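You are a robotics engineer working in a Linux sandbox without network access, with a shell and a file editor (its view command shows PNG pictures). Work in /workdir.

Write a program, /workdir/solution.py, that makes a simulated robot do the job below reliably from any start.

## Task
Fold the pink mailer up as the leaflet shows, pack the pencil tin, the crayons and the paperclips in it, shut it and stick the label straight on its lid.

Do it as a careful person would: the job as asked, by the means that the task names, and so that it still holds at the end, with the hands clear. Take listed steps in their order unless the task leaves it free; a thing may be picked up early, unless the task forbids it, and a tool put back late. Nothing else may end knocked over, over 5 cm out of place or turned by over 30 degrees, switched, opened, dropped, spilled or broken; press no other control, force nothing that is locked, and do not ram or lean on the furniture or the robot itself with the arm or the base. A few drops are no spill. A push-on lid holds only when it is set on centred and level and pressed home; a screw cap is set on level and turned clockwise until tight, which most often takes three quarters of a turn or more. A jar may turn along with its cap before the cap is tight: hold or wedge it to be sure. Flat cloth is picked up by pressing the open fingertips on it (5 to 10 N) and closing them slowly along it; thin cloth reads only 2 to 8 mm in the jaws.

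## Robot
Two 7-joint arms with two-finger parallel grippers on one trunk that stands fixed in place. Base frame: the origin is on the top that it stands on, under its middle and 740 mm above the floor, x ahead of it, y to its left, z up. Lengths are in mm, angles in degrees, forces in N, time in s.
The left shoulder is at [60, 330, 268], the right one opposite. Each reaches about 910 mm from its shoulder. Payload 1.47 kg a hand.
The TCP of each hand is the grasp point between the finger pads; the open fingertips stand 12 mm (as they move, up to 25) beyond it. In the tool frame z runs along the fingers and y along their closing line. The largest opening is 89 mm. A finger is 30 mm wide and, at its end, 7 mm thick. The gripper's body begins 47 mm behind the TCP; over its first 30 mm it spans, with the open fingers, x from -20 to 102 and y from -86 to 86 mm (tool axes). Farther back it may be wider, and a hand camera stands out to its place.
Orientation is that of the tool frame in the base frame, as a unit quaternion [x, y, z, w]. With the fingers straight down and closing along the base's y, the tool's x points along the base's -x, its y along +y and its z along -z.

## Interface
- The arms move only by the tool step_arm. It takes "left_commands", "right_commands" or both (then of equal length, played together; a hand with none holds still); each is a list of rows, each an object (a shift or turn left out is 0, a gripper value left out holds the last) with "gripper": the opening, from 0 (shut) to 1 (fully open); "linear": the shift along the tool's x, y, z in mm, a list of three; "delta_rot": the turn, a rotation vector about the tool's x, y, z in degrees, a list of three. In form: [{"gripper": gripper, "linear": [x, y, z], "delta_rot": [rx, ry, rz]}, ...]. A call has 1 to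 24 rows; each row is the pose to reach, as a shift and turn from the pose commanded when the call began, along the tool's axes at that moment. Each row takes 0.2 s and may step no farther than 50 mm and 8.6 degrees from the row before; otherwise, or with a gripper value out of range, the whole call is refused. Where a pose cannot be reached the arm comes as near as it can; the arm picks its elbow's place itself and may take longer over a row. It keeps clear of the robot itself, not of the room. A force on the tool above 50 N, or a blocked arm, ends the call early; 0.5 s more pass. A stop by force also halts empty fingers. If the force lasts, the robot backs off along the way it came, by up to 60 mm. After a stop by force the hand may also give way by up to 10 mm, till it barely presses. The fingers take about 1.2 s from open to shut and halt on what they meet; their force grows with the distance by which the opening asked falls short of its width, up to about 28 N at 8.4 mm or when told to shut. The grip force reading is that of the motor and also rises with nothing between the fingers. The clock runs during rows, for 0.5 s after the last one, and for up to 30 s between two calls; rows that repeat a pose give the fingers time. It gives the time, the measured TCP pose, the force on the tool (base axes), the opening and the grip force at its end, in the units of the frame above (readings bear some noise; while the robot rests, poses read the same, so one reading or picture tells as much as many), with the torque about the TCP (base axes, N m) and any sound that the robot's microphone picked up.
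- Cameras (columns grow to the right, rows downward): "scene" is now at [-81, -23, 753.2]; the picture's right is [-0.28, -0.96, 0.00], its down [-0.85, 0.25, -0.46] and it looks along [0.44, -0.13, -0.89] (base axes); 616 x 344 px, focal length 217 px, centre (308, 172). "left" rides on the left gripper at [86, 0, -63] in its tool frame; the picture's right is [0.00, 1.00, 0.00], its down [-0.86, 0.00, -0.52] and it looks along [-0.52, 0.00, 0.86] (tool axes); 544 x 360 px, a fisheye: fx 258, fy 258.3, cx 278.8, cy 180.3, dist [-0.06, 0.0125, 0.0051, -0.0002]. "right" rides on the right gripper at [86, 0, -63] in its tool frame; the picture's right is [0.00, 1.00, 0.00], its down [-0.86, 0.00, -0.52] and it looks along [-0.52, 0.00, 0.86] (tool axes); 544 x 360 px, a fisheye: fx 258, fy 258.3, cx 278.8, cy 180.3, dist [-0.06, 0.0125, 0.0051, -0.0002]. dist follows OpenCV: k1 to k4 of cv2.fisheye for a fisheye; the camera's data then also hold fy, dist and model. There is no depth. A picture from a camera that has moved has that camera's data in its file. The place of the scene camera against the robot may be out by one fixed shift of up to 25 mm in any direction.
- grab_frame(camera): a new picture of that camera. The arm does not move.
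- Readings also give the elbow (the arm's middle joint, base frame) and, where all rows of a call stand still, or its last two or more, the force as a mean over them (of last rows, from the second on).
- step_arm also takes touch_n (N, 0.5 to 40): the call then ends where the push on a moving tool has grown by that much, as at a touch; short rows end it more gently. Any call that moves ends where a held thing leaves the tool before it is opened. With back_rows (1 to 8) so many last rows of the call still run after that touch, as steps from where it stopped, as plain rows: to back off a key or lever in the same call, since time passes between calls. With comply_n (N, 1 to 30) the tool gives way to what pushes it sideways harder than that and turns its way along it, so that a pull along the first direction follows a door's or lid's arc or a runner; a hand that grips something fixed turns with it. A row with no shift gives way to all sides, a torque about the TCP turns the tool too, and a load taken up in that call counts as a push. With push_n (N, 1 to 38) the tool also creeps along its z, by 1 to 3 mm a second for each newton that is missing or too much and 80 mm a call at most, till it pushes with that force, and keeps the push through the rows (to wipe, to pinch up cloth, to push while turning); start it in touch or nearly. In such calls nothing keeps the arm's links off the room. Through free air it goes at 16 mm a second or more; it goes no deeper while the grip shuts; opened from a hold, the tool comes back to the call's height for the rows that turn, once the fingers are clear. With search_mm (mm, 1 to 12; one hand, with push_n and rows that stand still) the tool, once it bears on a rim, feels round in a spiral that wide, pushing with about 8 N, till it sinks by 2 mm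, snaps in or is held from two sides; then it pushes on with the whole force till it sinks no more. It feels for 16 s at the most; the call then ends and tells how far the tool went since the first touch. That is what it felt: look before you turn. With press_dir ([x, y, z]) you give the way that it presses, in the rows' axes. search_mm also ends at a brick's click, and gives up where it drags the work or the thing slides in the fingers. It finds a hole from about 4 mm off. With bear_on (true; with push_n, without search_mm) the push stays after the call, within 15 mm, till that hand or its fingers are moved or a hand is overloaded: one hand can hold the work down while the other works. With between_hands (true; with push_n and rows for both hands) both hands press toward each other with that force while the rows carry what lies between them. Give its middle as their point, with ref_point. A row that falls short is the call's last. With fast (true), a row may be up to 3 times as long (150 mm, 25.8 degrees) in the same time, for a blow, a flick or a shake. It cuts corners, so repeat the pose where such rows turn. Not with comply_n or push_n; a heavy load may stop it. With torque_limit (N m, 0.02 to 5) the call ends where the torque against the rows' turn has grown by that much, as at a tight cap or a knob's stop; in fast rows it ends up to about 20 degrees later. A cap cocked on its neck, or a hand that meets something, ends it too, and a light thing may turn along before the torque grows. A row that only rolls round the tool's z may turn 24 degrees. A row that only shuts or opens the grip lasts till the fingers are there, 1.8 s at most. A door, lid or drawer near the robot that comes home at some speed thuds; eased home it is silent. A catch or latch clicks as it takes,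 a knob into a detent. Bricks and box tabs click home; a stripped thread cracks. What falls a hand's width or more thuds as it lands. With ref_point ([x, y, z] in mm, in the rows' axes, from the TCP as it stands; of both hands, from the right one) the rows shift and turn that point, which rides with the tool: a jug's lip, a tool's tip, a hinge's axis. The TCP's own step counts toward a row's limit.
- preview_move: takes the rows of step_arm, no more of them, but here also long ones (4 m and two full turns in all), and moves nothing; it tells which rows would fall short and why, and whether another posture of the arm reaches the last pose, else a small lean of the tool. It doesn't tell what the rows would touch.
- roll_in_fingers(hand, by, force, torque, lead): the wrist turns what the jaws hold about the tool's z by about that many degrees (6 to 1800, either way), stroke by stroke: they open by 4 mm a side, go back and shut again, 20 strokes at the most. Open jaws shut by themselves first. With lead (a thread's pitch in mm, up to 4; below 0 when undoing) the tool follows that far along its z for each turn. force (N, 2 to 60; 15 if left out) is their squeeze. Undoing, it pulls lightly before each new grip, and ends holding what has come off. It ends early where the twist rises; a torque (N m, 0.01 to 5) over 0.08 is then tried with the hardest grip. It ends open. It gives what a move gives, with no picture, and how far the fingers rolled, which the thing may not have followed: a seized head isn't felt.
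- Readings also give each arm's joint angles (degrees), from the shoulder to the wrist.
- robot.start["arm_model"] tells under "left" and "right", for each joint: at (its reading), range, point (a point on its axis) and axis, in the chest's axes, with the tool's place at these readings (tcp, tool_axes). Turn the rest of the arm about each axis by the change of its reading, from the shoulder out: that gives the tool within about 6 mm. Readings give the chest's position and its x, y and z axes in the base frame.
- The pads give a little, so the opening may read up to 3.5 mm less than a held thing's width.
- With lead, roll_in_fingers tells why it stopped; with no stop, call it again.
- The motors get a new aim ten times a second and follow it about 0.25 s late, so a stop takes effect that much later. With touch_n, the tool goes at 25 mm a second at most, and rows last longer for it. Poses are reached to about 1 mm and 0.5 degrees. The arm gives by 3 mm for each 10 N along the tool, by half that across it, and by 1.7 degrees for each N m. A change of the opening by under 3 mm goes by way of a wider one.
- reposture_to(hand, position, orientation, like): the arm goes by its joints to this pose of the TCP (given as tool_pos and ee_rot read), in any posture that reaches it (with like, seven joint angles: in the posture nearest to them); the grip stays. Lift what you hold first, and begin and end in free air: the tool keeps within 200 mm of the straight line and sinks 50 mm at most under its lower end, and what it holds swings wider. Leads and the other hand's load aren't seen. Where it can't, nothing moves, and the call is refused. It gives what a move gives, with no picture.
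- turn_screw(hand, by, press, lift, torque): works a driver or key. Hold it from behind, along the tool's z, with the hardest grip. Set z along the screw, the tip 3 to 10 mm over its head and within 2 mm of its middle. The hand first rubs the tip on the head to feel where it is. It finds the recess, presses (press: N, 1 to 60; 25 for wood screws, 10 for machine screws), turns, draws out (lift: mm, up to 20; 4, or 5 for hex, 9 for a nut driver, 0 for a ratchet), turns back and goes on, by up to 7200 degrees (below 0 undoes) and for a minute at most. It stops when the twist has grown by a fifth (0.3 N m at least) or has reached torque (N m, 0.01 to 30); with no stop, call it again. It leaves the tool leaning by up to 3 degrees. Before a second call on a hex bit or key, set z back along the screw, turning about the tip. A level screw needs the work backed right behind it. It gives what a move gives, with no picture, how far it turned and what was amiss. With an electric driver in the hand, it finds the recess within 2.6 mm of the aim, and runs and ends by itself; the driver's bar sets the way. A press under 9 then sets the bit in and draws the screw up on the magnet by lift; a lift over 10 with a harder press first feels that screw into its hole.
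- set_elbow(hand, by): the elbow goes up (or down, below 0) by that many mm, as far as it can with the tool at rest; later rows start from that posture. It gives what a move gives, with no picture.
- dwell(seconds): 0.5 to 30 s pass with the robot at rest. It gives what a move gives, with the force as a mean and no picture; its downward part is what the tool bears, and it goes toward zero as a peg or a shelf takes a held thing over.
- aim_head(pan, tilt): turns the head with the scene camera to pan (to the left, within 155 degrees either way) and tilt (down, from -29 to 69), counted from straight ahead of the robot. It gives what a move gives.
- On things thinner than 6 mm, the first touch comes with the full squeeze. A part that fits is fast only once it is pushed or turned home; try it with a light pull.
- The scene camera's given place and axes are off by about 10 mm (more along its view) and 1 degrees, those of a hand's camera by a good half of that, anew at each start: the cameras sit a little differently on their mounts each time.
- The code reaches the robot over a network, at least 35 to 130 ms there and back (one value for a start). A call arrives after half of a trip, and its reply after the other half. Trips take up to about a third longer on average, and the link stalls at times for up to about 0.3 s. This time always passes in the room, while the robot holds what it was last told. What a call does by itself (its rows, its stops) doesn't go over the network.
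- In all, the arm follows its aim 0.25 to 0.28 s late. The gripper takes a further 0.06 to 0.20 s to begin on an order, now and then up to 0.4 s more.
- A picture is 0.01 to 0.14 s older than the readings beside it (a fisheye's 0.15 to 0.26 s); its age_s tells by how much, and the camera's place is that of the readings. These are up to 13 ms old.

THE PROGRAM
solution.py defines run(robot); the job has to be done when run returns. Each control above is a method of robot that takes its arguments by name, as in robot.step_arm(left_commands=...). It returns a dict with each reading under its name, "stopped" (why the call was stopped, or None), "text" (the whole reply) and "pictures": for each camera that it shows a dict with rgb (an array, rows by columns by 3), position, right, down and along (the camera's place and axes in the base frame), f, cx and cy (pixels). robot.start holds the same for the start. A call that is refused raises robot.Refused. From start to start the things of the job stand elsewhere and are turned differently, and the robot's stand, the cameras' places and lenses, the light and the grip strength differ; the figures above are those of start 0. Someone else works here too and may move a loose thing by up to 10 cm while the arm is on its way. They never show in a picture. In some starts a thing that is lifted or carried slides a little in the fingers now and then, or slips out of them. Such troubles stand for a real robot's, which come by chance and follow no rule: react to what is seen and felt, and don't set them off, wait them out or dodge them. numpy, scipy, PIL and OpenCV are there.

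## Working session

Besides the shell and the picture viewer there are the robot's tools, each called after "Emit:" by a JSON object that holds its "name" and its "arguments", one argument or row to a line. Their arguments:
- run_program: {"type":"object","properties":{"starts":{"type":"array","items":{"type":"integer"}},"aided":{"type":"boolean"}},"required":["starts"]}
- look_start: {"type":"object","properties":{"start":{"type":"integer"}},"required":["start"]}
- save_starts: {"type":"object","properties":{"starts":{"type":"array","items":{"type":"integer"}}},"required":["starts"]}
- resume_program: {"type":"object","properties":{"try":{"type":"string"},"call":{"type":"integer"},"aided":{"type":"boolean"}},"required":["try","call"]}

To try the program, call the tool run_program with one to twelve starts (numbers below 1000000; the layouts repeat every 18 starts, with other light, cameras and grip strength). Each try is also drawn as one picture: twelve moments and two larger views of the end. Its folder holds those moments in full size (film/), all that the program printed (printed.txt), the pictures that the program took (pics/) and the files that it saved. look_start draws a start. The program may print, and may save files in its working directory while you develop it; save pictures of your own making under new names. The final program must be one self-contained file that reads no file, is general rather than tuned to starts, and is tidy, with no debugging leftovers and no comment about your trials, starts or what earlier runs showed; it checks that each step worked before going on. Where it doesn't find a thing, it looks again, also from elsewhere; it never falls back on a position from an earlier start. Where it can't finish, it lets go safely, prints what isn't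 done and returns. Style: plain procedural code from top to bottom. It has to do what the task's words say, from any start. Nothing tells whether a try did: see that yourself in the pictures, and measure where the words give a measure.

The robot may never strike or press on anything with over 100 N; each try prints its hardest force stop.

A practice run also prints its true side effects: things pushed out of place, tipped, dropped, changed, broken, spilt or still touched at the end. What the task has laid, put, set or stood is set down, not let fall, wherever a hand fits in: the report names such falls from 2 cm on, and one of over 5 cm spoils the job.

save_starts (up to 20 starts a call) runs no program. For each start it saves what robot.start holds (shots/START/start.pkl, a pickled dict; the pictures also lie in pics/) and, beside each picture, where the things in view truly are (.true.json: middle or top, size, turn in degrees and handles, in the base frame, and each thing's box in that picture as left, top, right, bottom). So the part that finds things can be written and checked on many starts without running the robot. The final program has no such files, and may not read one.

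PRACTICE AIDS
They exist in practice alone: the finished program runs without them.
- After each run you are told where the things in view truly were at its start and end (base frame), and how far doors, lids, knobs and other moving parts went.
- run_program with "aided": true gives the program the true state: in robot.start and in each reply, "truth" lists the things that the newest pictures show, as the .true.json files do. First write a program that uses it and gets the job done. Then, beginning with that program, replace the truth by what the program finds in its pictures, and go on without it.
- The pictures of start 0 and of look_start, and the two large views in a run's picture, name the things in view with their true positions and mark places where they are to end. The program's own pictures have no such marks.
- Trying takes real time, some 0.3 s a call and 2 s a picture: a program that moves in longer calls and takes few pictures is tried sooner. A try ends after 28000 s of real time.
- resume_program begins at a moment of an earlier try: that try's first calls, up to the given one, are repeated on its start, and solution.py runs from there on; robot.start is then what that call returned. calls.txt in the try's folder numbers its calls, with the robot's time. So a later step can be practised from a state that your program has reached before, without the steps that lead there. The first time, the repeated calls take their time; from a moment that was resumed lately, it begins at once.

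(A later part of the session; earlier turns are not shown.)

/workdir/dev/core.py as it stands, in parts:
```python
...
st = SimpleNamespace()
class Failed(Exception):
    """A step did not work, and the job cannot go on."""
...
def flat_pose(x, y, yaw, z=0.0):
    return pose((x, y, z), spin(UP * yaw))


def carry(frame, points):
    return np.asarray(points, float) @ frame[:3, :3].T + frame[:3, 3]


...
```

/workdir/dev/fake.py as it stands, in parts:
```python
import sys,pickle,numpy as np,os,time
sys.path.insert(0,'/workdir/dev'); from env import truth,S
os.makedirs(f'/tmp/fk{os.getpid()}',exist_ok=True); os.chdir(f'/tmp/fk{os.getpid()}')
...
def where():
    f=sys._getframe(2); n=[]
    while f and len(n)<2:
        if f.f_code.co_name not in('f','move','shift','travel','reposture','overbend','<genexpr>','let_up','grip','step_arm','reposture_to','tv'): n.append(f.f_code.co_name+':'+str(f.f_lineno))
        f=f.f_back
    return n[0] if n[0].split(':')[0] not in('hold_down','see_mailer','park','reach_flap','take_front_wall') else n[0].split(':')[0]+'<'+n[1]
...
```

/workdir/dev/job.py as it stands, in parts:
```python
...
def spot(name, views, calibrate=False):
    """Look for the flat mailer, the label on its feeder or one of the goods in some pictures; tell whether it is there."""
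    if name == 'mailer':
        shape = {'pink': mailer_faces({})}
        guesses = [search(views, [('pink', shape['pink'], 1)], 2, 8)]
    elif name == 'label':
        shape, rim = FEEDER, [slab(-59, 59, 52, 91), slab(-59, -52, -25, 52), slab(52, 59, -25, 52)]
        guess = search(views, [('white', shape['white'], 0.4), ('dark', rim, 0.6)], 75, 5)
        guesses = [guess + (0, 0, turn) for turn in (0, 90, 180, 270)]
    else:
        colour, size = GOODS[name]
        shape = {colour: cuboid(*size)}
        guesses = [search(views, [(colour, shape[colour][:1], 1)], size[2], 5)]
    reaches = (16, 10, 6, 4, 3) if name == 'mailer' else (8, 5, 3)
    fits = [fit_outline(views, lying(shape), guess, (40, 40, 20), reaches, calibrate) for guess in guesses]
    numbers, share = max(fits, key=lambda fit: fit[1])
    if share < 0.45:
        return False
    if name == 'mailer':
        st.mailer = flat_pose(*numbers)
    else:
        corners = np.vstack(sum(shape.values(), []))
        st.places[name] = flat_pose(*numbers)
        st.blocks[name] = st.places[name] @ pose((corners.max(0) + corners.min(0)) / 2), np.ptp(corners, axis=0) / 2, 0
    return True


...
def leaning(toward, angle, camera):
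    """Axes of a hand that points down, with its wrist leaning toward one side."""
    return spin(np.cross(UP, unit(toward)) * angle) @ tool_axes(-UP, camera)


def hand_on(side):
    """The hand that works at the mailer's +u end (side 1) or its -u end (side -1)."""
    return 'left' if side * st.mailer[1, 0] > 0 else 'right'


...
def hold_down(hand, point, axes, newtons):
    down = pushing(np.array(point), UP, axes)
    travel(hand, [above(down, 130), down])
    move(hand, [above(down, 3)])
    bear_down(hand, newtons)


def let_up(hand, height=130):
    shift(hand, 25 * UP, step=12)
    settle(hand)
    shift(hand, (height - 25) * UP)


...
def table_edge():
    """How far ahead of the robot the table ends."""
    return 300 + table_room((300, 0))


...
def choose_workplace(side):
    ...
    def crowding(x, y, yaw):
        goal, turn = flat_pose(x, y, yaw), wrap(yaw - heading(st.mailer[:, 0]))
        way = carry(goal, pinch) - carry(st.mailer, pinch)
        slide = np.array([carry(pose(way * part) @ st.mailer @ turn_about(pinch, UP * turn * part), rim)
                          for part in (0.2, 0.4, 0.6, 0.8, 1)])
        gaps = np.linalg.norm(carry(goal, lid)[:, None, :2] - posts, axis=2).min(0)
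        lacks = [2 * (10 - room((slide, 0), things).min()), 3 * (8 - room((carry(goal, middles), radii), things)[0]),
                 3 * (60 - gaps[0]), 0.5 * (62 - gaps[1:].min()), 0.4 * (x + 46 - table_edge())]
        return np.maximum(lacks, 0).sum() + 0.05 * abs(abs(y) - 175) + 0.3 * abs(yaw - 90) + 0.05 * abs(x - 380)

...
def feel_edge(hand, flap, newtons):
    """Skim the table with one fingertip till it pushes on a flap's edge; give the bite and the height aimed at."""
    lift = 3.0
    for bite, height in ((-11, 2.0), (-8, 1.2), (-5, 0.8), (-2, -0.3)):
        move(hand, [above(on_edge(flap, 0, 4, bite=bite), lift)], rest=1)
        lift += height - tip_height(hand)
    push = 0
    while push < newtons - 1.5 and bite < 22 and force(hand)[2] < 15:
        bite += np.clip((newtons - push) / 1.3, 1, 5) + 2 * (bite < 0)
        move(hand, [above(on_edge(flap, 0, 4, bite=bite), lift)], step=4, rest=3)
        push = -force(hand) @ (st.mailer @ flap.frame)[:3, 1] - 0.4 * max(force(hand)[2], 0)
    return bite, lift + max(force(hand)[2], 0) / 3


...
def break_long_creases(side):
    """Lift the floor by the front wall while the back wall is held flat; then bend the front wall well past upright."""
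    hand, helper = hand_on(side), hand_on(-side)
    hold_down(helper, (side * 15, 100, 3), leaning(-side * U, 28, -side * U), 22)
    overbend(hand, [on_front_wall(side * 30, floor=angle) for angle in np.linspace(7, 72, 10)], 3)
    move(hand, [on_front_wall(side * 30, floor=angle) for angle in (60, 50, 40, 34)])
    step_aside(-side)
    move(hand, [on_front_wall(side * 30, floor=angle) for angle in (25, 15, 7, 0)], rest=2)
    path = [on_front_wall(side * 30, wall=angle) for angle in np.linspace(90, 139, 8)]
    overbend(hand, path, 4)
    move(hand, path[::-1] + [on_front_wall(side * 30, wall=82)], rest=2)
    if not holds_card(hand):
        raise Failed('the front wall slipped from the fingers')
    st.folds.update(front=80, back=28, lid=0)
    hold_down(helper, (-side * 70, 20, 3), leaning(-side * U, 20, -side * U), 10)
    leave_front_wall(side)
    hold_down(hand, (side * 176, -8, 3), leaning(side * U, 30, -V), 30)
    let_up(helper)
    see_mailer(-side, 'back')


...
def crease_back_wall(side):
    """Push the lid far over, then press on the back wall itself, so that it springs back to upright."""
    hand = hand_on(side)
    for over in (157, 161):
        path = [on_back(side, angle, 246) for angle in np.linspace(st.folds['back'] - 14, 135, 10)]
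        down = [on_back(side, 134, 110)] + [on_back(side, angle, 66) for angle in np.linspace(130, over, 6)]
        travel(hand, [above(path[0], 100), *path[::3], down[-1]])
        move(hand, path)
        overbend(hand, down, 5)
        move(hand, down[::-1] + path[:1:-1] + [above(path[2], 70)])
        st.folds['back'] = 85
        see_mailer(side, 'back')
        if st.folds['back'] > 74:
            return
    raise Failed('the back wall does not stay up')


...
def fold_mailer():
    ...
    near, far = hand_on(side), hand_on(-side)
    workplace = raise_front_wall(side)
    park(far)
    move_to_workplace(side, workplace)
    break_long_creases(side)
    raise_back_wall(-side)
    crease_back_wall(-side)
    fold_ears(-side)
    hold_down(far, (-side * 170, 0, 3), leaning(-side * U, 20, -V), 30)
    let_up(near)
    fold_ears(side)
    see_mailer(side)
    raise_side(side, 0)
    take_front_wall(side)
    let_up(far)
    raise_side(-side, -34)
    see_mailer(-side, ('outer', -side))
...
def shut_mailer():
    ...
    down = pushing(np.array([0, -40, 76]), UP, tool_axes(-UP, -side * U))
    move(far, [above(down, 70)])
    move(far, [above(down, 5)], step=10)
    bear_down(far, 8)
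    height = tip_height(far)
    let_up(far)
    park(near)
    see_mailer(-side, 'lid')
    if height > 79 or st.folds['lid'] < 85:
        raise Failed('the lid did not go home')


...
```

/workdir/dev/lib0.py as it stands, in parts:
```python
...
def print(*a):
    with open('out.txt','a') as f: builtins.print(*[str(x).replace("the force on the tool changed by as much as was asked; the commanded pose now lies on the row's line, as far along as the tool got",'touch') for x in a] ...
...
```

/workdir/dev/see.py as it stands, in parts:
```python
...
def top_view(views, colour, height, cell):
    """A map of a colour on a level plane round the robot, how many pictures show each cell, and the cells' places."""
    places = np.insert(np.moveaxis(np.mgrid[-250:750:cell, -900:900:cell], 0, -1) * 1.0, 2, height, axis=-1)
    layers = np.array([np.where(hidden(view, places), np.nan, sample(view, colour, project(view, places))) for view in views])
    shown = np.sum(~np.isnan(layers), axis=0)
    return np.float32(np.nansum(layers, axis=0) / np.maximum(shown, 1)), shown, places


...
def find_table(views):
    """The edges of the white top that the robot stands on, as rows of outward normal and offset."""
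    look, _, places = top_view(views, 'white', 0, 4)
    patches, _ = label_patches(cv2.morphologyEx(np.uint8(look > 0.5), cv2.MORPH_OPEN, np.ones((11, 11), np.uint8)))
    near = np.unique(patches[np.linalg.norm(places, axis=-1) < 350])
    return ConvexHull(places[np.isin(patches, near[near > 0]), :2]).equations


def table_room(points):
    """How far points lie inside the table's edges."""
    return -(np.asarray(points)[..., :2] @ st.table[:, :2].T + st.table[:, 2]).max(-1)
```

View /workdir/pics/a.png

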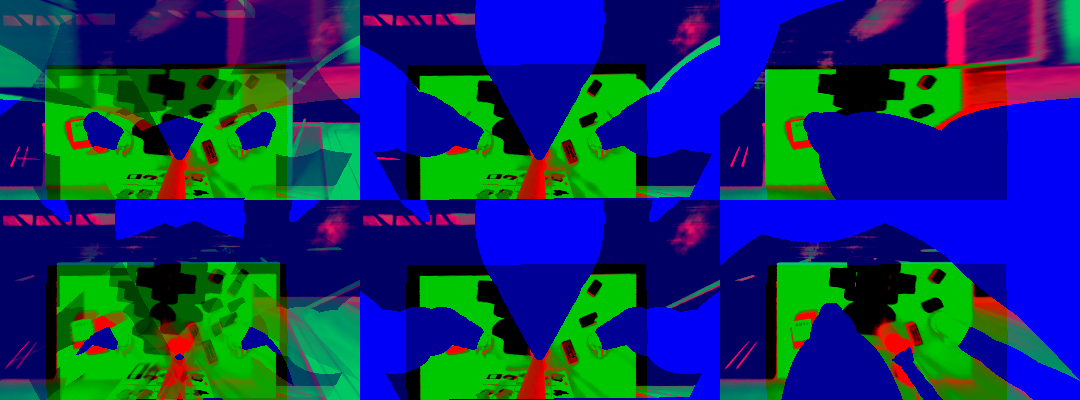

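```bash
cd /workdir && cat > dev/ed.py <<'E'
def rep(f,a,b,n=1):
    p=f'/workdir/dev/{f}.py'; s=open(p).read()
    assert s.count(a)>=1, ('missing',a)
    assert n!=1 or s.count(a)==1, ('many',a)
    open(p,'w').write(s.replace(a,b))
def func(f,name,new):
    import re
    p=f'/workdir/dev/{f}.py'; s=open(p).read()
    m=re.search(r'^def '+name+r'\(.*?(?=^\S|\Z)',s[:].replace('def '+name+'(','def '+name+'(',1),re.S|re.M)
    i=s.index('def '+name+'('); m=re.search(r'\n\n\n',s[i:]); j=i+m.start() if m else len(s)-1
    open(p,'w').write(s[:i]+new.strip('\n')+s[j:] if new.strip() else s[:i]+s[j+3:])
E
cat > /tmp/e.py <<'E'
import sys; sys.path.insert(0,'/workdir/dev'); from ed import *
func('see','search','''
def search(views, parts, height, cell, count):
    """The few poses on a level plane where a pattern of (colour, faces, weight) fits best, as x, y and yaw."""
    maps = {}
    for colour in {part[0] for part in parts}:
        look, shown, places = top_view(views, colour, height, cell)
        maps[colour] = np.where(shown, look, np.float32(0.35))
    half = int(max(np.linalg.norm(np.vstack(faces)[:, :2], axis=1).max() for _, faces, _ in parts) / cell) + 2
    yaws = range(0, 360, 4)
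    scores = np.repeat(-np.float32([table_room(places) < 0]), len(yaws), axis=0)
    for score, yaw in zip(scores, yaws):
        for colour, faces, weight in parts:
            pattern = np.zeros((2 * half + 1, 2 * half + 1), np.float32)
            for face in faces:
                cv2.fillPoly(pattern, [np.int32((carry(flat_pose(0, 0, yaw), face)[:, 1::-1] / cell + half) * 16)], 1, shift=4)
            score += cv2.filter2D(maps[colour], -1, pattern * weight / pattern.sum(), borderType=cv2.BORDER_CONSTANT)
    guesses = []
    for _ in range(count):
        turn, row, column = np.unravel_index(np.argmax(scores), scores.shape)
        guesses.append(np.array([*places[row, column, :2], yaws[turn]]))
        scores[:, np.linalg.norm(places - places[row, column], axis=-1) < 80] = -np.inf
    return guesses
''')
rep('job',"guesses = [search(views, [('pink', shape['pink'], 1)], 2, 8)]","guesses = search(views, [('pink', shape['pink'], 1)], 2, 8, 1)")
rep('job',"""        guess = search(views, [('white', shape['white'], 0.4), ('dark', rim, 0.6)], 75, 5)
        guesses = [guess + (0, 0, turn) for turn in (0, 90, 180, 270)]""","""        guesses = search(views, [('white', shape['white'], 0.4), ('dark', rim, 0.6)], 75, 5, 6)
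        guesses = [guess + (0, 0, turn) for guess in guesses for turn in (0, 90, 180, 270)]""")
rep('job',"guesses = [search(views, [(colour, shape[colour][:1], 1)], size[2], 5)]","guesses = search(views, [(colour, shape[colour][:1], 1)], size[2], 5, 3)")
rep('job',"for bite, height in ((-11, 2.0), (-8, 1.2), (-5, 0.8), (-2, -0.3)):","for bite, height in ((-12, 1.5), (-9, 0.5), (-7, 0), (-5, -0.5), (-3, -0.5)):")
rep('job',"for over in (157, 161):","for over in (166, 170):")
rep('job',"st.folds['lid'] < 85","st.folds['lid'] < 78")
rep('job',"def let_up(",'''def hold_flap(side):
    """Press on a side flap that still lies flat, at a spot that has the table under it."""
    for v in (-8, 10, 28, 46):
        if table_room(carry(st.mailer, (side * 176, v, 0))) > 15:
            return hold_down(hand_on(side), (side * 176, v, 3), leaning(side * U, 28, -V), 30)
    raise Failed('the mailer hangs too far over the edge of the table')


def let_up(''')
rep('job',"hold_down(hand, (side * 176, -8, 3), leaning(side * U, 30, -V), 30)","hold_flap(side)")
rep('job',"hold_down(far, (-side * 170, 0, 3), leaning(-side * U, 20, -V), 30)","hold_flap(-side)")
rep('job',"""3 * (60 - gaps[0]), 0.5 * (62 - gaps[1:].min()), 0.4 * (x + 46 - table_edge())]""",
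"""3 * (60 - gaps[0]), 3 * (76 - gaps[1:].min()), 0.4 * (x + 46 - table_edge()),
                 3 * (20 - table_room(carry(goal, [(176, 46, 0), (-176, 46, 0)])).min())]""")
E
python /tmp/e.py; ./b core see job dbg; cat > /tmp/a.py <<'E'
import sys,time; sys.path.insert(0,'/workdir/dev'); from lk import *
S.D=lambda t:print(t); 
for r,n in (('059_start3',35),('059_start3',47),('059_start3',41),('059_start3',9),('059_start4',9)):
    v=lk(r,n); S.TR.update(lk.d['truth']); st.table=find_table(v) if n==9 else st.table; t=time.time(); S.spot('label',v); print(time.time()-t)
E
python /tmp/a.py; ./f 0 1 2 4 6 8 10 11 12 16 17 13 | sed -E 's/miss@break_long[^ ]* //g; s/box@lower_lid[^ ]* //; s/plan_peeling[^)]*\)//'
```

```text
20:56:40
spot label ok q0.77 e(-0,1,0)
3.397031307220459
spot label ok q0.67 e(1,-3,1)
3.3286471366882324
spot label NO q0.17
3.314337730407715
spot label NO q0.41
3.695988655090332
spot label ok q0.67 e(3,-2,-1)
3.7370448112487793
0 choose_workplace -1 380,-115,95 fold_ears:1112L=1f pack:1255R=25f  | robot@crease_back_wall:1097L=11 | end 664 real 30 cpu 28
1 choose_workplace -1 396,-70,100 fold_ears:1112L=-6f pack:1255R=25f  | miss@crease_back_wall:1099L=-62 | end 677 real 38 cpu 32
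2 choose_workplace -1 380,-160,90 hold_down<break_long_creases:1055L=2 fold_ears:1112L=16 fold_ears:1112R=17 pack:1255R=24f  | arm@hold_down<break_long_creases:1055L=-13 arm@break_long_creases:1061R=4 robot@break_long_creases:1061R=-11 robot@break_long_creases:1062R=-11 arm@break_long_creases:1062R=3 | end 651 real 35 cpu 29
4 choose_workplace 1 396,205,100 fold_ears:1112L=11  | arm@pack:1270R=0 box@pack:1270R=-11 robot@pack:1262R=0 robot@pack:1263R=2 robot@pack:1264R=7 robot@pack:1267R=5 | end 660 real 35 cpu 28
6 choose_workplace 1 380,160,90 fold_ears:1112R=16 fold_ears:1112L=17  | | end 650 real 33 cpu 28
8 choose_workplace -1 348,-115,95 reach_flap<raise_front_wall:1028R=17 crease_back_wall:1096L=10 fold_ears:1112L=-11f fold_ears:1112R=25f pack:1255R=24f pack:1255R=25f fold_wing:1315R=12  | robot@raise_back_wall:1080L=1 robot@crease_back_wall:1096L=1 robot@crease_back_wall:1097L=-6 miss@crease_back_wall:1099L=-84 | end 682 real 39 cpu 36
10 choose_workplace 1 396,205,100 fold_ears:1112L=11  | arm@pack:1270R=-1 box@pack:1270R=2 robot@pack:1255R=8 robot@pack:1262R=-5 robot@pack:1263R=8 robot@pack:1264R=8 robot@pack:1267R=2 robot@pack:1270R=12 | end 666 real 29 cpu 29
11 choose_workplace 1 380,160,90 reach_flap<raise_front_wall:1028L=18 fold_ears:1112R=16 fold_ears:1112L=17  | | end 660 real 33 cpu 29
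12 choose_workplace 1 380,160,90 fold_ears:1112R=16 fold_ears:1112L=17  | robot@pack:1262L=11 robot@pack:1263L=6 robot@pack:1264L=10 arm@pack:1270L=7 robot@pack:1270L=-2 | end 655 real 35 cpu 28
13 choose_workplace 1 396,190,95 hold_down<raise_front_wall:1027R=25f reach_flap<raise_front_wall:1028L=18  | arm@park<fold_mailer:1175R=11 robot@pack:1262L=8 robot@pack:1263L=-4 robot@pack:1264L=3 robot@pack:1267L=11 | end 670 real 36 cpu 32
16 choose_workplace -1 348,-115,95 reach_flap<raise_front_wall:1028R=15 crease_back_wall:1096L=10 fold_ears:1112L=-11f fold_ears:1112R=25f fold_wing:1315R=12  | robot@raise_back_wall:1080L=1 robot@crease_back_wall:1096L=1 robot@crease_back_wall:1097L=-5 miss@crease_back_wall:1099L=-84 | end 670 real 33 cpu 30
17 choose_workplace 1 396,175,95 fold_ears:1112L=14  | | end 662 real 33 cpu 31
```

Emit:
{"name": "run_program", "arguments": {
  "starts": [1,3,4,5,7,8,13,14],
  "aided": true
}}

```text
start 1: the program ran to its end; ended at 281 s after 139 calls; force stops 1, the hardest at 55 N; side effects: none; picture: runs/060_start1/film.png
truly, at the start (base frame, mm): pink mailer middle [244.0, -110.0, 2.0], turned 92.0 degrees; pencil tin middle [252.0, -567.0, 8.0], turned 101.0 degrees; pink mailer inside top [240.0, -110.0, 3.0], turned 92.0 degrees; crayons middle [196.0, -428.0, 9.0], turned -13.0 degrees; paperclips middle [354.0, -405.0, 8.0], turned -129.0 degrees; label middle [89.0, 185.0, 75.0], turned 112.0 degrees; pink mailer right front ear middle [341.0, 27.0, 2.0], turned to -0.0 degrees (shut 90.0, open 0.0); pink mailer front wall middle [346.0, -107.0, 2.0], turned to 0.0 degrees (shut 90.0, open 0.0); pink mailer right outer wall middle [240.0, 36.0, 2.0], turned to -0.0 degrees (shut 90.0, open 0.0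); pink mailer right wall top middle [239.0, 77.0, 2.0], turned to 0.0 degrees (shut 90.0, open 0.0); pink mailer left front ear middle [349.0, -241.0, 2.0], turned to -0.0 degrees (shut 90.0, open 0.0); pink mailer right inner wall middle [238.0, 117.0, 2.0], turned to 0.0 degrees (shut 90.0, open 0.0); pink mailer right back ear middle [140.0, 21.0, 2.0], turned to 0.0 degrees (shut 90.0, open 0.0); pink mailer left outer wall middle [249.0, -256.0, 2.0], turned to -0.0 degrees (shut 90.0, open 0.0); pink mailer back wall middle [143.0, -113.0, 2.0], turned to -0.0 degrees (shut 90.0, open 0.0); pink mailer left wall top middle [250.0, -297.0, 2.0], turned to 0.0 degrees (shut 90.0, open 0.0)
truly, at the end (base frame, mm): pink mailer middle [725.0, -394.0, -638.0], turned 171.0 degrees; pencil tin middle [252.0, -567.0, 8.0], turned 101.0 degrees; pink mailer inside top [726.0, -390.0, -636.0], turned 171.0 degrees; paperclips middle [352.0, -427.0, 8.0], turned -131.0 degrees; label middle [89.0, 185.0, 75.0], turned 112.0 degrees; label feeder middle [59.0, 172.0, 38.0], turned 112.0 degrees
truly, parts that move: pink mailer right front ear turns from 90 (shut) to 0 (open) degrees: -0 at the start, -5.8 to -0 on the way, -0.8 at the end; pink mailer front wall turns from 90 (shut) to 0 (open) degrees: 0 at the start, 0 to 138.6 on the way, 78.1 at the end; pink mailer right outer wall turns from 90 (shut) to 0 (open) degrees: -0 at the start, -4 to 1.2 on the way, -1.2 at the end; pink mailer right wall top turns from 90 (shut) to 0 (open) degrees: 0 at the start, 0 to 0.1 on the way, 0 at the end; pink mailer left front ear turns from 90 (shut) to 0 (open) degrees: -0 at the start, -5.8 to -0 on the way, -0.8 at the end; pink mailer right inner wall turns from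 90 (shut) to 0 (open) degrees: 0 at the start, 0 to 0 on the way, -0 at the end; pink mailer right back ear turns from 90 (shut) to 0 (open) degrees: 0 at the start, -16 to 39.7 on the way, 20.1 at the end; pink mailer left outer wall turns from 90 (shut) to 0 (open) degrees: -0 at the start, -8.1 to 2.1 on the way, -8.1 at the end
Stopped: fell. Not done: folding the mailer, packing it, shutting it, sticking the label on.

start 3: the program ran to its end; ended at 424 s after 207 calls; force stops 0; side effects: order box left side is still touched; order box left inner is still touched; picture: runs/060_start3/film.png
truly, at the start (base frame, mm): pink mailer middle [314.0, 82.0, 2.0], turned 85.0 degrees; pencil tin middle [-3.0, -163.0, 8.0], turned -160.0 degrees; pink mailer inside top [310.0, 83.0, 3.0], turned 85.0 degrees; crayons middle [171.0, -269.0, 9.0], turned -67.0 degrees; paperclips middle [343.0, -298.0, 8.0], turned -35.0 degrees; pink mailer right front ear middle [426.0, 206.0, 2.0], turned to -0.0 degrees (shut 90.0, open 0.0); pink mailer right outer wall middle [327.0, 228.0, 2.0], turned to -0.0 degrees (shut 90.0, open 0.0); pink mailer right wall top middle [331.0, 268.0, 2.0], turned to 0.0 degrees (shut 90.0, open 0.0); pink mailer front wall middle [415.0, 73.0, 2.0], turned to 0.0 degrees (shut 90.0, open 0.0); pink mailer right inner wall middle [335.0, 308.0, 2.0], turned to 0.0 degrees (shut 90.0, open 0.0); pink mailer right back ear middle [226.0, 225.0, 2.0], turned to 0.0 degrees (shut 90.0, open 0.0); pink mailer left inner wall middle [293.0, -144.0, 2.0], turned to 0.0 degrees (shut 90.0, open 0.0); pink mailer left wall top middle [296.0, -104.0, 2.0], turned to 0.0 degrees (shut 90.0, open 0.0); pink mailer left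 front ear middle [401.0, -60.0, 2.0], turned to -0.0 degrees (shut 90.0, open 0.0); pink mailer left outer wall middle [300.0, -63.0, 2.0], turned to 0.0 degrees (shut 90.0, open 0.0); pink mailer back wall middle [213.0, 92.0, 2.0], turned to -0.0 degrees (shut 90.0, open 0.0)
truly, at the end (base frame, mm): pink mailer middle [464.0, 132.0, 84.0], turned 79.0 degrees; pencil tin middle [-3.0, -163.0, 8.0], turned -160.0 degrees; pink mailer inside top [461.0, 132.0, 81.0], turned 79.0 degrees; crayons middle [171.0, -269.0, 9.0], turned -67.0 degrees; paperclips middle [343.0, -298.0, 8.0], turned -35.0 degrees; label middle [97.0, 487.0, 75.0], turned 99.0 degrees; pink mailer left front ear middle [427.0, 53.0, 167.0], turned to 89.2 degrees (shut 90.0, open 0.0); pink mailer left wall top middle [376.0, 54.0, 145.0], turned to 45.4 degrees (shut 90.0, open 0.0); pink mailer left inner wall middle [403.0, 72.0, 128.0], turned to 93.5 degrees (shut 90.0, open 0.0); pink mailer left outer wall middle [410.0, 41.0, 131.0], turned to 88.2 degrees (shut 90.0, open 0.0); pink mailer front wall middle [463.0, 156.0, 160.0], turned to 80.0 degrees (shut 90.0, open 0.0); pink mailer left back ear middle [390.0, 38.0, 94.0], turned to 89.2 degrees (shut 90.0, open 0.0); pink mailer right front ear middle [468.0, 253.0, 105.0], turned to 84.9 degrees (shut 90.0, open 0.0); pink mailer left lid wing middle [283.0, 39.0, 96.0], turned to 5.0 degrees (shut 90.0, open 0.0); pink mailer right outer wall middle [465.0, 265.0, 56.0], turned to 48.2 degrees (shut 90.0, open 0.0); pink mailer back wall middle [401.0, 130.0, 36.0], turned to 80.0 degrees (shut 90.0, open 0.0)
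truly, parts that move: pink mailer right front ear turns from 90 (shut) to 0 (open) degrees: -0 at the start, -6.4 to 148.6 on the way, 84.9 at the end; pink mailer right outer wall turns from 90 (shut) to 0 (open) degrees: -0 at the start, -0.1 to 95 on the way, 48.2 at the end; pink mailer right wall top turns from 90 (shut) to 0 (open) degrees: 0 at the start, 0 to 13.8 on the way, 1.1 at the end; pink mailer front wall turns from 90 (shut) to 0 (open) degrees: 0 at the start, 0 to 139 on the way, 80 at the end; pink mailer right inner wall turns from 90 (shut) to 0 (open) degrees: 0 at the start, 0 to 36.8 on the way, 16.5 at the end; pink mailer right back ear turns from 90 (shut) to 0 (open) degrees: 0 at the start, -58.9 to 153.1 on the way, 88.3 at the end; pink mailer left inner wall turns from 90 (shut) to 0 (open) degrees: 0 at the start, 0 to 113.7 on the way, 93.5 at the end; pink mailer left wall top turns from 90 (shut) to 0 (open) degrees: 0 at the start, 0 to 45.4 on the way, 45.4 at the end
Stopped: the tabs of a side wall did not click home. Not done: folding the mailer, packing it, shutting it, sticking the label on.

start 4: the program ran to its end; ended at 867 s after 469 calls; force stops 1, the hardest at 50 N; side effects: none; picture: runs/060_start4/film.png
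truly, at the start (base frame, mm): pink mailer middle [289.0, 190.0, 2.0], turned 61.0 degrees; pencil tin middle [89.0, -86.0, 8.0], turned 82.0 degrees; pink mailer inside top [285.0, 192.0, 3.0], turned 61.0 degrees; crayons middle [286.0, -124.0, 9.0], turned 153.0 degrees; paperclips middle [244.0, -292.0, 8.0], turned -160.0 degrees; pink mailer left front ear middle [312.0, 24.0, 2.0], turned to -0.0 degrees (shut 90.0, open 0.0); pink mailer front wall middle [377.0, 141.0, 2.0], turned to 0.0 degrees (shut 90.0, open 0.0); pink mailer right inner wall middle [397.0, 389.0, 2.0], turned to 0.0 degrees (shut 90.0, open 0.0); pink mailer right wall top middle [378.0, 354.0, 2.0], turned to 0.0 degrees (shut 90.0, open 0.0); pink mailer left outer wall middle [219.0, 62.0, 2.0], turned to -0.0 degrees (shut 90.0, open 0.0); pink mailer right outer wall middle [358.0, 318.0, 2.0], turned to -0.0 degrees (shut 90.0, open 0.0); pink mailer right front ear middle [441.0, 260.0, 2.0], turned to -0.0 degrees (shut 90.0, open 0.0); pink mailer left wall top middle [199.0, 26.0, 2.0], turned to 0.0 degrees (shut 90.0, open 0.0); pink mailer left inner wall middle [180.0, -9.0, 2.0], turned to 0.0 degrees (shut 90.0, open 0.0); pink mailer right back ear middle [265.0, 355.0, 2.0], turned to 0.0 degrees (shut 90.0, open 0.0); pink mailer left back ear middle [136.0, 120.0, 2.0], turned to 0.0 degrees (shut 90.0, open 0.0)
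truly, at the end (base frame, mm): label middle [358.0, 67.0, 76.0], turned 94.0 degrees; pink mailer right wall top middle [355.0, 158.0, 77.0], turned to 88.2 degrees (shut 90.0, open 0.0); pink mailer right outer wall middle [354.0, 161.0, 39.0], turned to 89.6 degrees (shut 90.0, open 0.0); pink mailer right inner wall middle [355.0, 154.0, 40.0], turned to 91.2 degrees (shut 90.0, open 0.0); pink mailer right lid wing middle [354.0, 145.0, 46.0], turned to 99.8 degrees (shut 90.0, open 0.0); pink mailer left wall top middle [368.0, -52.0, 77.0], turned to 84.2 degrees (shut 90.0, open 0.0); pink mailer lid middle [361.0, 53.0, 74.0], turned to 91.1 degrees (shut 90.0, open 0.0); pink mailer front wall middle [426.0, 57.0, 39.0], turned to 89.2 degrees (shut 90.0, open 0.0); pink mailer tuck flap middle [422.0, 57.0, 38.0], turned to 88.6 degrees (shut 90.0, open 0.0); pink mailer left outer wall middle [368.0, -55.0, 39.0], turned to 89.7 degrees (shut 90.0, open 0.0); pink mailer left inner wall middle [367.0, -48.0, 40.0], turned to 95.2 degrees (shut 90.0, open 0.0); pink mailer back wall middle [298.0, 49.0, 39.0], turned to 91.0 degrees (shut 90.0, open 0.0)
truly, parts that move: pink mailer left front ear turns from 90 (shut) to 0 (open) degrees: -0 at the start, -5.4 to 150 on the way, 89.6 at the end; pink mailer front wall turns from 90 (shut) to 0 (open) degrees: 0 at the start, 0 to 138.4 on the way, 89.2 at the end; pink mailer right inner wall turns from 90 (shut) to 0 (open) degrees: 0 at the start, 0 to 109 on the way, 91.2 at the end; pink mailer right wall top turns from 90 (shut) to 0 (open) degrees: 0 at the start, 0 to 95.1 on the way, 88.2 at the end; pink mailer left outer wall turns from 90 (shut) to 0 (open) degrees: -0 at the start, -0.1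 to 90.3 on the way, 89.7 at the end; pink mailer right outer wall turns from 90 (shut) to 0 (open) degrees: -0 at the start, -0.1 to 90.3 on the way, 89.6 at the end; pink mailer right front ear turns from 90 (shut) to 0 (open) degrees: -0 at the start, -5.4 to 153.4 on the way, 89.6 at the end; pink mailer left wall top turns from 90 (shut) to 0 (open) degrees: 0 at the start, 0 to 84.6 on the way, 84.2 at the end
The mailer is folded, packed, shut and labelled.

start 5: the program ran to its end; ended at 419 s after 208 calls; force stops 2, the hardest at 51 N; side effects: order clips on the floor; order box flap is still touched; picture: runs/060_start5/film.png
truly, at the start (base frame, mm): pink mailer middle [254.0, -134.0, 2.0], turned 70.0 degrees; pencil tin middle [139.0, -574.0, 8.0], turned 62.0 degrees; pink mailer inside top [251.0, -133.0, 3.0], turned 70.0 degrees; crayons middle [322.0, -484.0, 9.0], turned 84.0 degrees; paperclips middle [324.0, -381.0, 8.0], turned 1.0 degrees; label middle [282.0, 275.0, 75.0], turned 103.0 degrees; pink mailer right front ear middle [394.0, -42.0, 2.0], turned to -0.0 degrees (shut 90.0, open 0.0); pink mailer right outer wall middle [304.0, 3.0, 2.0], turned to -0.0 degrees (shut 90.0, open 0.0); pink mailer right wall top middle [318.0, 42.0, 2.0], turned to 0.0 degrees (shut 90.0, open 0.0); pink mailer front wall middle [349.0, -168.0, 2.0], turned to 0.0 degrees (shut 90.0, open 0.0); pink mailer right inner wall middle [332.0, 80.0, 2.0], turned to 0.0 degrees (shut 90.0, open 0.0); pink mailer right back ear middle [206.0, 26.0, 2.0], turned to 0.0 degrees (shut 90.0, open 0.0); pink mailer back wall middle [159.0, -99.0, 2.0], turned to -0.0 degrees (shut 90.0, open 0.0); pink mailer left front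 ear middle [303.0, -294.0, 2.0], turned to -0.0 degrees (shut 90.0, open 0.0); pink mailer left outer wall middle [205.0, -271.0, 2.0], turned to -0.0 degrees (shut 90.0, open 0.0); pink mailer right lid wing middle [107.0, 53.0, 2.0], turned to 0.0 degrees (shut 90.0, open 0.0)
truly, at the end (base frame, mm): pink mailer middle [361.0, -156.0, 14.0], turned 94.0 degrees; pencil tin middle [139.0, -574.0, 8.0], turned 62.0 degrees; pink mailer inside top [357.0, -156.0, 15.0], turned 94.0 degrees; crayons middle [322.0, -484.0, 9.0], turned 84.0 degrees; paperclips middle [625.0, -224.0, -716.0], turned -121.0 degrees; label middle [282.0, 275.0, 75.0], turned 103.0 degrees; pink mailer right front ear middle [414.0, -18.0, 62.0], turned to 1.1 degrees (shut 90.0, open 0.0); pink mailer front wall middle [424.0, -152.0, 63.0], turned to 79.8 degrees (shut 90.0, open 0.0); pink mailer left front ear middle [402.0, -253.0, 62.0], turned to 100.0 degrees (shut 90.0, open 0.0); pink mailer right back ear middle [269.0, -55.0, 42.0], turned to 85.9 degrees (shut 90.0, open 0.0); pink mailer right outer wall middle [351.0, -10.0, 14.0], turned to 0.2 degrees (shut 90.0, open 0.0); pink mailer left inner wall middle [357.0, -335.0, 105.0], turned to 27.9 degrees (shut 90.0, open 0.0); pink mailer right wall top middle [348.0, 30.0, 15.0], turned to 19.4 degrees (shut 90.0, open 0.0); pink mailer right inner wall middle [342.0, 65.0, 34.0], turned to 10.9 degrees (shut 90.0, open 0.0); pink mailer left wall top middle [363.0, -322.0, 67.0], turned to 2.6 degrees (shut 90.0, open 0.0); pink mailer left outer wall middle [366.0, -292.0, 40.0], turned to 43.2 degrees (shut 90.0, open 0.0)
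truly, parts that move: pink mailer right front ear turns from 90 (shut) to 0 (open) degrees: -0 at the start, -4.6 to 1.4 on the way, 1.1 at the end; pink mailer right outer wall turns from 90 (shut) to 0 (open) degrees: -0 at the start, -0.1 to 1.3 on the way, 0.2 at the end; pink mailer right wall top turns from 90 (shut) to 0 (open) degrees: 0 at the start, 0 to 19.4 on the way, 19.4 at the end; pink mailer front wall turns from 90 (shut) to 0 (open) degrees: 0 at the start, 0 to 137.9 on the way, 79.8 at the end; pink mailer right inner wall turns from 90 (shut) to 0 (open) degrees: 0 at the start, -0.2 to 28.7 on the way, 10.9 at the end; pink mailer right back ear turns from 90 (shut) to 0 (open) degrees: 0 at the start, -19.7 to 150.5 on the way, 85.9 at the end; pink mailer back wall turns from 90 (shut) to 0 (open) degrees: -0 at the start, -0 to 144.7 on the way, 32.4 at the end; pink mailer left front ear turns from 90 (shut) to 0 (open) degrees: -0 at the start, -4.6 to 172 on the way, 100 at the end
Stopped: the tabs of a side wall did not click home. Not done: folding the mailer, packing it, shutting it, sticking the label on.

start 7: the program ran to its end; ended at 422 s after 210 calls; force stops 0; side effects: order box left side is still touched; order box left roll is still touched; order box left inner is still touched; picture: runs/060_start7/film.png
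truly, at the start (base frame, mm): pink mailer middle [249.0, 146.0, 2.0], turned 114.0 degrees; pencil tin middle [62.0, -194.0, 8.0], turned -100.0 degrees; pink mailer inside top [245.0, 144.0, 3.0], turned 114.0 degrees; crayons middle [336.0, -204.0, 9.0], turned -23.0 degrees; paperclips middle [225.0, -166.0, 8.0], turned 109.0 degrees; label middle [155.0, 480.0, 75.0], turned 77.0 degrees; pink mailer left inner wall middle [341.0, -61.0, 2.0], turned to 0.0 degrees (shut 90.0, open 0.0); pink mailer left wall top middle [325.0, -25.0, 2.0], turned to 0.0 degrees (shut 90.0, open 0.0); pink mailer left front ear middle [395.0, 65.0, 2.0], turned to -0.0 degrees (shut 90.0, open 0.0); pink mailer left outer wall middle [308.0, 13.0, 2.0], turned to -0.0 degrees (shut 90.0, open 0.0); pink mailer right front ear middle [286.0, 309.0, 2.0], turned to -0.0 degrees (shut 90.0, open 0.0); pink mailer left back ear middle [212.0, -17.0, 2.0], turned to 0.0 degrees (shut 90.0, open 0.0); pink mailer front wall middle [341.0, 187.0, 2.0], turned to 0.0 degrees (shut 90.0, open 0.0); pink mailer right outer wall middle [189.0, 279.0, 2.0], turned to -0.0 degrees (shut 90.0, open 0.0); pink mailer right wall top middle [172.0, 317.0, 2.0], turned to 0.0 degrees (shut 90.0, open 0.0); pink mailer right inner wall middle [156.0, 353.0, 2.0], turned to 0.0 degrees (shut 90.0, open 0.0)
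truly, at the end (base frame, mm): pink mailer middle [392.0, 125.0, 113.0], turned 93.0 degrees; pencil tin middle [62.0, -194.0, 8.0], turned -100.0 degrees; crayons middle [336.0, -204.0, 9.0], turned -23.0 degrees; paperclips middle [225.0, -166.0, 8.0], turned 109.0 degrees; pink mailer left inner wall middle [384.0, 45.0, 168.0], turned to 97.6 degrees (shut 90.0, open 0.0); pink mailer left front ear middle [427.0, 23.0, 165.0], turned to 89.2 degrees (shut 90.0, open 0.0); pink mailer left outer wall middle [388.0, 17.0, 154.0], turned to 88.0 degrees (shut 90.0, open 0.0); pink mailer left wall top middle [379.0, 19.0, 193.0], turned to 41.9 degrees (shut 90.0, open 0.0); pink mailer right front ear middle [418.0, 235.0, 157.0], turned to 86.9 degrees (shut 90.0, open 0.0); pink mailer left back ear middle [347.0, 19.0, 147.0], turned to 89.2 degrees (shut 90.0, open 0.0); pink mailer front wall middle [451.0, 130.0, 164.0], turned to 81.0 degrees (shut 90.0, open 0.0); pink mailer right outer wall middle [380.0, 263.0, 131.0], turned to 40.5 degrees (shut 90.0, open 0.0); pink mailer back wall middle [315.0, 123.0, 134.0], turned to 80.9 degrees (shut 90.0, open 0.0); pink mailer right wall top middle [373.0, 294.0, 156.0], turned to 3.1 degrees (shut 90.0, open 0.0); pink mailer right back ear middle [338.0, 231.0, 139.0], turned to 85.9 degrees (shut 90.0, open 0.0); pink mailer right inner wall middle [364.0, 309.0, 192.0], turned to 29.3 degrees (shut 90.0, open 0.0)
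truly, parts that move: pink mailer left inner wall turns from 90 (shut) to 0 (open) degrees: 0 at the start, 0 to 119.7 on the way, 97.6 at the end; pink mailer left wall top turns from 90 (shut) to 0 (open) degrees: 0 at the start, 0 to 41.9 on the way, 41.9 at the end; pink mailer left front ear turns from 90 (shut) to 0 (open) degrees: -0 at the start, -5.9 to 157.5 on the way, 89.2 at the end; pink mailer left outer wall turns from 90 (shut) to 0 (open) degrees: -0 at the start, -0.1 to 90.4 on the way, 88 at the end; pink mailer right front ear turns from 90 (shut) to 0 (open) degrees: -0 at the start, -5.9 to 150.8 on the way, 86.9 at the end; pink mailer left back ear turns from 90 (shut) to 0 (open) degrees: 0 at the start, -63.8 to 147.3 on the way, 89.2 at the end; pink mailer front wall turns from 90 (shut) to 0 (open) degrees: 0 at the start, 0 to 138.7 on the way, 81 at the end; pink mailer right outer wall turns from 90 (shut) to 0 (open) degrees: -0 at the start, -0.1 to 81.3 on the way, 40.5 at the end
Stopped: the tabs of a side wall did not click home. Not done: folding the mailer, packing it, shutting it, sticking the label on.

start 8: the program ran to its end; ended at 337 s after 167 calls; force stops 1, the hardest at 56 N; side effects: order box on the floor; picture: runs/060_start8/film.png
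truly, at the start (base frame, mm): pink mailer middle [240.0, -167.0, 2.0], turned 98.0 degrees; pencil tin middle [-11.0, -448.0, 8.0], turned 106.0 degrees; pink mailer inside top [236.0, -167.0, 3.0], turned 98.0 degrees; crayons middle [152.0, -464.0, 9.0], turned 21.0 degrees; paperclips middle [228.0, -592.0, 8.0], turned -58.0 degrees; label middle [-1.0, 157.0, 75.0], turned 86.0 degrees; pink mailer right front ear middle [322.0, -21.0, 2.0], turned to -0.0 degrees (shut 90.0, open 0.0); pink mailer front wall middle [341.0, -153.0, 2.0], turned to 0.0 degrees (shut 90.0, open 0.0); pink mailer right outer wall middle [221.0, -22.0, 2.0], turned to -0.0 degrees (shut 90.0, open 0.0); pink mailer right wall top middle [215.0, 18.0, 2.0], turned to 0.0 degrees (shut 90.0, open 0.0); pink mailer right inner wall middle [210.0, 58.0, 2.0], turned to 0.0 degrees (shut 90.0, open 0.0); pink mailer left front ear middle [358.0, -286.0, 2.0], turned to -0.0 degrees (shut 90.0, open 0.0); pink mailer right back ear middle [123.0, -47.0, 2.0], turned to 0.0 degrees (shut 90.0, open 0.0); pink mailer left outer wall middle [260.0, -311.0, 2.0], turned to -0.0 degrees (shut 90.0, open 0.0); pink mailer back wall middle [140.0, -180.0, 2.0], turned to -0.0 degrees (shut 90.0, open 0.0); pink mailer left wall top middle [265.0, -352.0, 2.0], turned to 0.0 degrees (shut 90.0, open 0.0)
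truly, at the end (base frame, mm): pink mailer middle [879.0, -53.0, -676.0], turned 146.0 degrees; pencil tin middle [-11.0, -448.0, 8.0], turned 106.0 degrees; pink mailer inside top [878.0, -55.0, -680.0], turned 146.0 degrees; crayons middle [152.0, -464.0, 9.0], turned 21.0 degrees; paperclips middle [228.0, -592.0, 8.0], turned -58.0 degrees; label middle [-1.0, 157.0, 75.0], turned 86.0 degrees; label feeder middle [-34.0, 159.0, 38.0], turned 86.0 degrees
truly, parts that move: pink mailer right front ear turns from 90 (shut) to 0 (open) degrees: -0 at the start, -6.9 to -0 on the way, -0.9 at the end; pink mailer front wall turns from 90 (shut) to 0 (open) degrees: 0 at the start, 0 to 139.6 on the way, 78.5 at the end; pink mailer right outer wall turns from 90 (shut) to 0 (open) degrees: -0 at the start, -4.3 to 1.4 on the way, -0 at the end; pink mailer right wall top turns from 90 (shut) to 0 (open) degrees: 0 at the start, 0 to 0.1 on the way, 0.1 at the end; pink mailer right inner wall turns from 90 (shut) to 0 (open) degrees: 0 at the start, 0 to 0.1 on the way, 0 at the end; pink mailer left front ear turns from 90 (shut) to 0 (open) degrees: -0 at the start, -6.9 to -0 on the way, -0.9 at the end; pink mailer right back ear turns from 90 (shut) to 0 (open) degrees: 0 at the start, -20.1 to 40.9 on the way, 20.9 at the end; pink mailer left outer wall turns from 90 (shut) to 0 (open) degrees: -0 at the start, -11.7 to 2.1 on the way, -11.7 at the end
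Stopped: fell. Not done: folding the mailer, packing it, shutting it, sticking the label on.

start 13: the program ran to its end; ended at 635 s after 348 calls; force stops 0; side effects: none; picture: runs/060_start13/film.png
truly, at the start (base frame, mm): pink mailer middle [278.0, 188.0, 2.0], turned 75.0 degrees; pencil tin middle [94.0, -230.0, 8.0], turned 175.0 degrees; pink mailer inside top [274.0, 189.0, 3.0], turned 75.0 degrees; crayons middle [279.0, -212.0, 9.0], turned 172.0 degrees; paperclips middle [333.0, -126.0, 8.0], turned -100.0 degrees; label middle [48.0, 537.0, 75.0], turned 59.0 degrees; pink mailer right inner wall middle [336.0, 407.0, 2.0], turned to 0.0 degrees (shut 90.0, open 0.0); pink mailer right wall top middle [326.0, 368.0, 2.0], turned to 0.0 degrees (shut 90.0, open 0.0); pink mailer right front ear middle [409.0, 292.0, 2.0], turned to -0.0 degrees (shut 90.0, open 0.0); pink mailer right outer wall middle [316.0, 329.0, 2.0], turned to -0.0 degrees (shut 90.0, open 0.0); pink mailer right back ear middle [216.0, 343.0, 2.0], turned to 0.0 degrees (shut 90.0, open 0.0); pink mailer left front ear middle [341.0, 33.0, 2.0], turned to -0.0 degrees (shut 90.0, open 0.0); pink mailer front wall middle [376.0, 162.0, 2.0], turned to 0.0 degrees (shut 90.0, open 0.0); pink mailer right lid wing middle [115.0, 360.0, 2.0], turned to 0.0 degrees (shut 90.0, open 0.0); pink mailer left wall top middle [231.0, 7.0, 2.0], turned to 0.0 degrees (shut 90.0, open 0.0); pink mailer back wall middle [180.0, 214.0, 2.0], turned to -0.0 degrees (shut 90.0, open 0.0)
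truly, at the end (base frame, mm): pink mailer middle [409.0, 197.0, 2.0], turned 99.0 degrees; pencil tin middle [94.0, -230.0, 8.0], turned 175.0 degrees; pink mailer inside top [405.0, 197.0, 3.0], turned 99.0 degrees; crayons middle [400.0, 233.0, 12.0], turned -170.0 degrees; paperclips middle [413.0, 166.0, 11.0], turned 9.0 degrees; label middle [48.0, 537.0, 75.0], turned 59.0 degrees; pink mailer left lid wing middle [355.0, 62.0, 139.0], turned to 0.8 degrees (shut 90.0, open 0.0); pink mailer tuck flap middle [330.0, 185.0, 235.0], turned to 0.6 degrees (shut 90.0, open 0.0); pink mailer left wall top middle [425.0, 93.0, 77.0], turned to 85.5 degrees (shut 90.0, open 0.0)
truly, parts that move: pink mailer right inner wall turns from 90 (shut) to 0 (open) degrees: 0 at the start, 0 to 104.6 on the way, 89.7 at the end; pink mailer right wall top turns from 90 (shut) to 0 (open) degrees: 0 at the start, 0 to 98.2 on the way, 89.7 at the end; pink mailer right front ear turns from 90 (shut) to 0 (open) degrees: -0 at the start, -5.4 to 153 on the way, 89.6 at the end; pink mailer right outer wall turns from 90 (shut) to 0 (open) degrees: -0 at the start, -0.1 to 94.3 on the way, 89.6 at the end; pink mailer right back ear turns from 90 (shut) to 0 (open) degrees: 0 at the start, -46.3 to 150 on the way, 89.5 at the end; pink mailer left front ear turns from 90 (shut) to 0 (open) degrees: -0 at the start, -5.4 to 152.5 on the way, 89.6 at the end; pink mailer front wall turns from 90 (shut) to 0 (open) degrees: 0 at the start, 0 to 138.4 on the way, 90.4 at the end; pink mailer right lid wing turns from 90 (shut) to 0 (open) degrees: 0 at the start, 0 to 0.1 on the way, 0.1 at the end
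Stopped: the pencil tin could not be packed. Not done: packing it, shutting it, sticking the label on.

start 14: the program ran to its end; ended at 420 s after 211 calls; force stops 0; side effects: none; picture: runs/060_start14/film.png
truly, at the start (base frame, mm): pink mailer middle [277.0, -150.0, 2.0], turned 108.0 degrees; pencil tin middle [93.0, -507.0, 8.0], turned 59.0 degrees; pink mailer inside top [273.0, -151.0, 3.0], turned 108.0 degrees; crayons middle [209.0, -488.0, 9.0], turned -61.0 degrees; paperclips middle [311.0, -505.0, 8.0], turned 16.0 degrees; label middle [94.0, 139.0, 75.0], turned 76.0 degrees; pink mailer front wall middle [373.0, -118.0, 2.0], turned to 0.0 degrees (shut 90.0, open 0.0); pink mailer right front ear middle [330.0, 8.0, 2.0], turned to -0.0 degrees (shut 90.0, open 0.0); pink mailer left front ear middle [414.0, -246.0, 2.0], turned to -0.0 degrees (shut 90.0, open 0.0); pink mailer right outer wall middle [231.0, -11.0, 2.0], turned to -0.0 degrees (shut 90.0, open 0.0); pink mailer right wall top middle [218.0, 28.0, 2.0], turned to 0.0 degrees (shut 90.0, open 0.0); pink mailer right inner wall middle [206.0, 66.0, 2.0], turned to 0.0 degrees (shut 90.0, open 0.0); pink mailer left outer wall middle [322.0, -289.0, 2.0], turned to -0.0 degrees (shut 90.0, open 0.0)
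truly, at the end (base frame, mm): pink mailer middle [390.0, -169.0, 2.0], turned 86.0 degrees; pencil tin middle [93.0, -507.0, 8.0], turned 59.0 degrees; pink mailer inside top [386.0, -169.0, 3.0], turned 86.0 degrees; crayons middle [209.0, -488.0, 9.0], turned -61.0 degrees; paperclips middle [311.0, -505.0, 8.0], turned 16.0 degrees; label middle [94.0, 139.0, 75.0], turned 76.0 degrees; pink mailer right inner wall middle [398.0, -48.0, 80.0], turned to 63.4 degrees (shut 90.0, open 0.0); pink mailer right lid wing middle [315.0, -38.0, 138.0], turned to -1.1 degrees (shut 90.0, open 0.0); pink mailer right front ear middle [439.0, -65.0, 42.0], turned to 86.2 degrees (shut 90.0, open 0.0); pink mailer right back ear middle [357.0, -60.0, 41.0], turned to 88.0 degrees (shut 90.0, open 0.0); pink mailer right outer wall middle [399.0, -37.0, 31.0], turned to 50.4 degrees (shut 90.0, open 0.0); pink mailer lid middle [307.0, -163.0, 138.0], turned to 0.2 degrees (shut 90.0, open 0.0); pink mailer tuck flap middle [294.0, -162.0, 233.0], turned to 0.6 degrees (shut 90.0, open 0.0); pink mailer front wall middle [460.0, -174.0, 38.0], turned to 80.0 degrees (shut 90.0, open 0.0); pink mailer left front ear middle [424.0, -278.0, 42.0], turned to 86.1 degrees (shut 90.0, open 0.0); pink mailer left lid wing middle [298.0, -288.0, 138.0], turned to 0.1 degrees (shut 90.0, open 0.0)
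truly, parts that move: pink mailer front wall turns from 90 (shut) to 0 (open) degrees: 0 at the start, 0 to 138.4 on the way, 80 at the end; pink mailer right front ear turns from 90 (shut) to 0 (open) degrees: -0 at the start, -5.4 to 149.1 on the way, 86.2 at the end; pink mailer left front ear turns from 90 (shut) to 0 (open) degrees: -0 at the start, -5.4 to 149.7 on the way, 86.1 at the end; pink mailer right outer wall turns from 90 (shut) to 0 (open) degrees: -0 at the start, -0.1 to 90.3 on the way, 50.4 at the end; pink mailer right wall top turns from 90 (shut) to 0 (open) degrees: 0 at the start, 0 to 46.4 on the way, 24 at the end; pink mailer right inner wall turns from 90 (shut) to 0 (open) degrees: 0 at the start, 0 to 110.7 on the way, 63.4 at the end; pink mailer left outer wall turns from 90 (shut) to 0 (open) degrees: -0 at the start, -0.1 to 79.2 on the way, 40.4 at the end; pink mailer left inner wall turns from 90 (shut) to 0 (open) degrees: 0 at the start, 0 to 58.1 on the way, 31.5 at the end
Stopped: the tabs of a side wall did not click home. Not done: folding the mailer, packing it, shutting it, sticking the label on.
```

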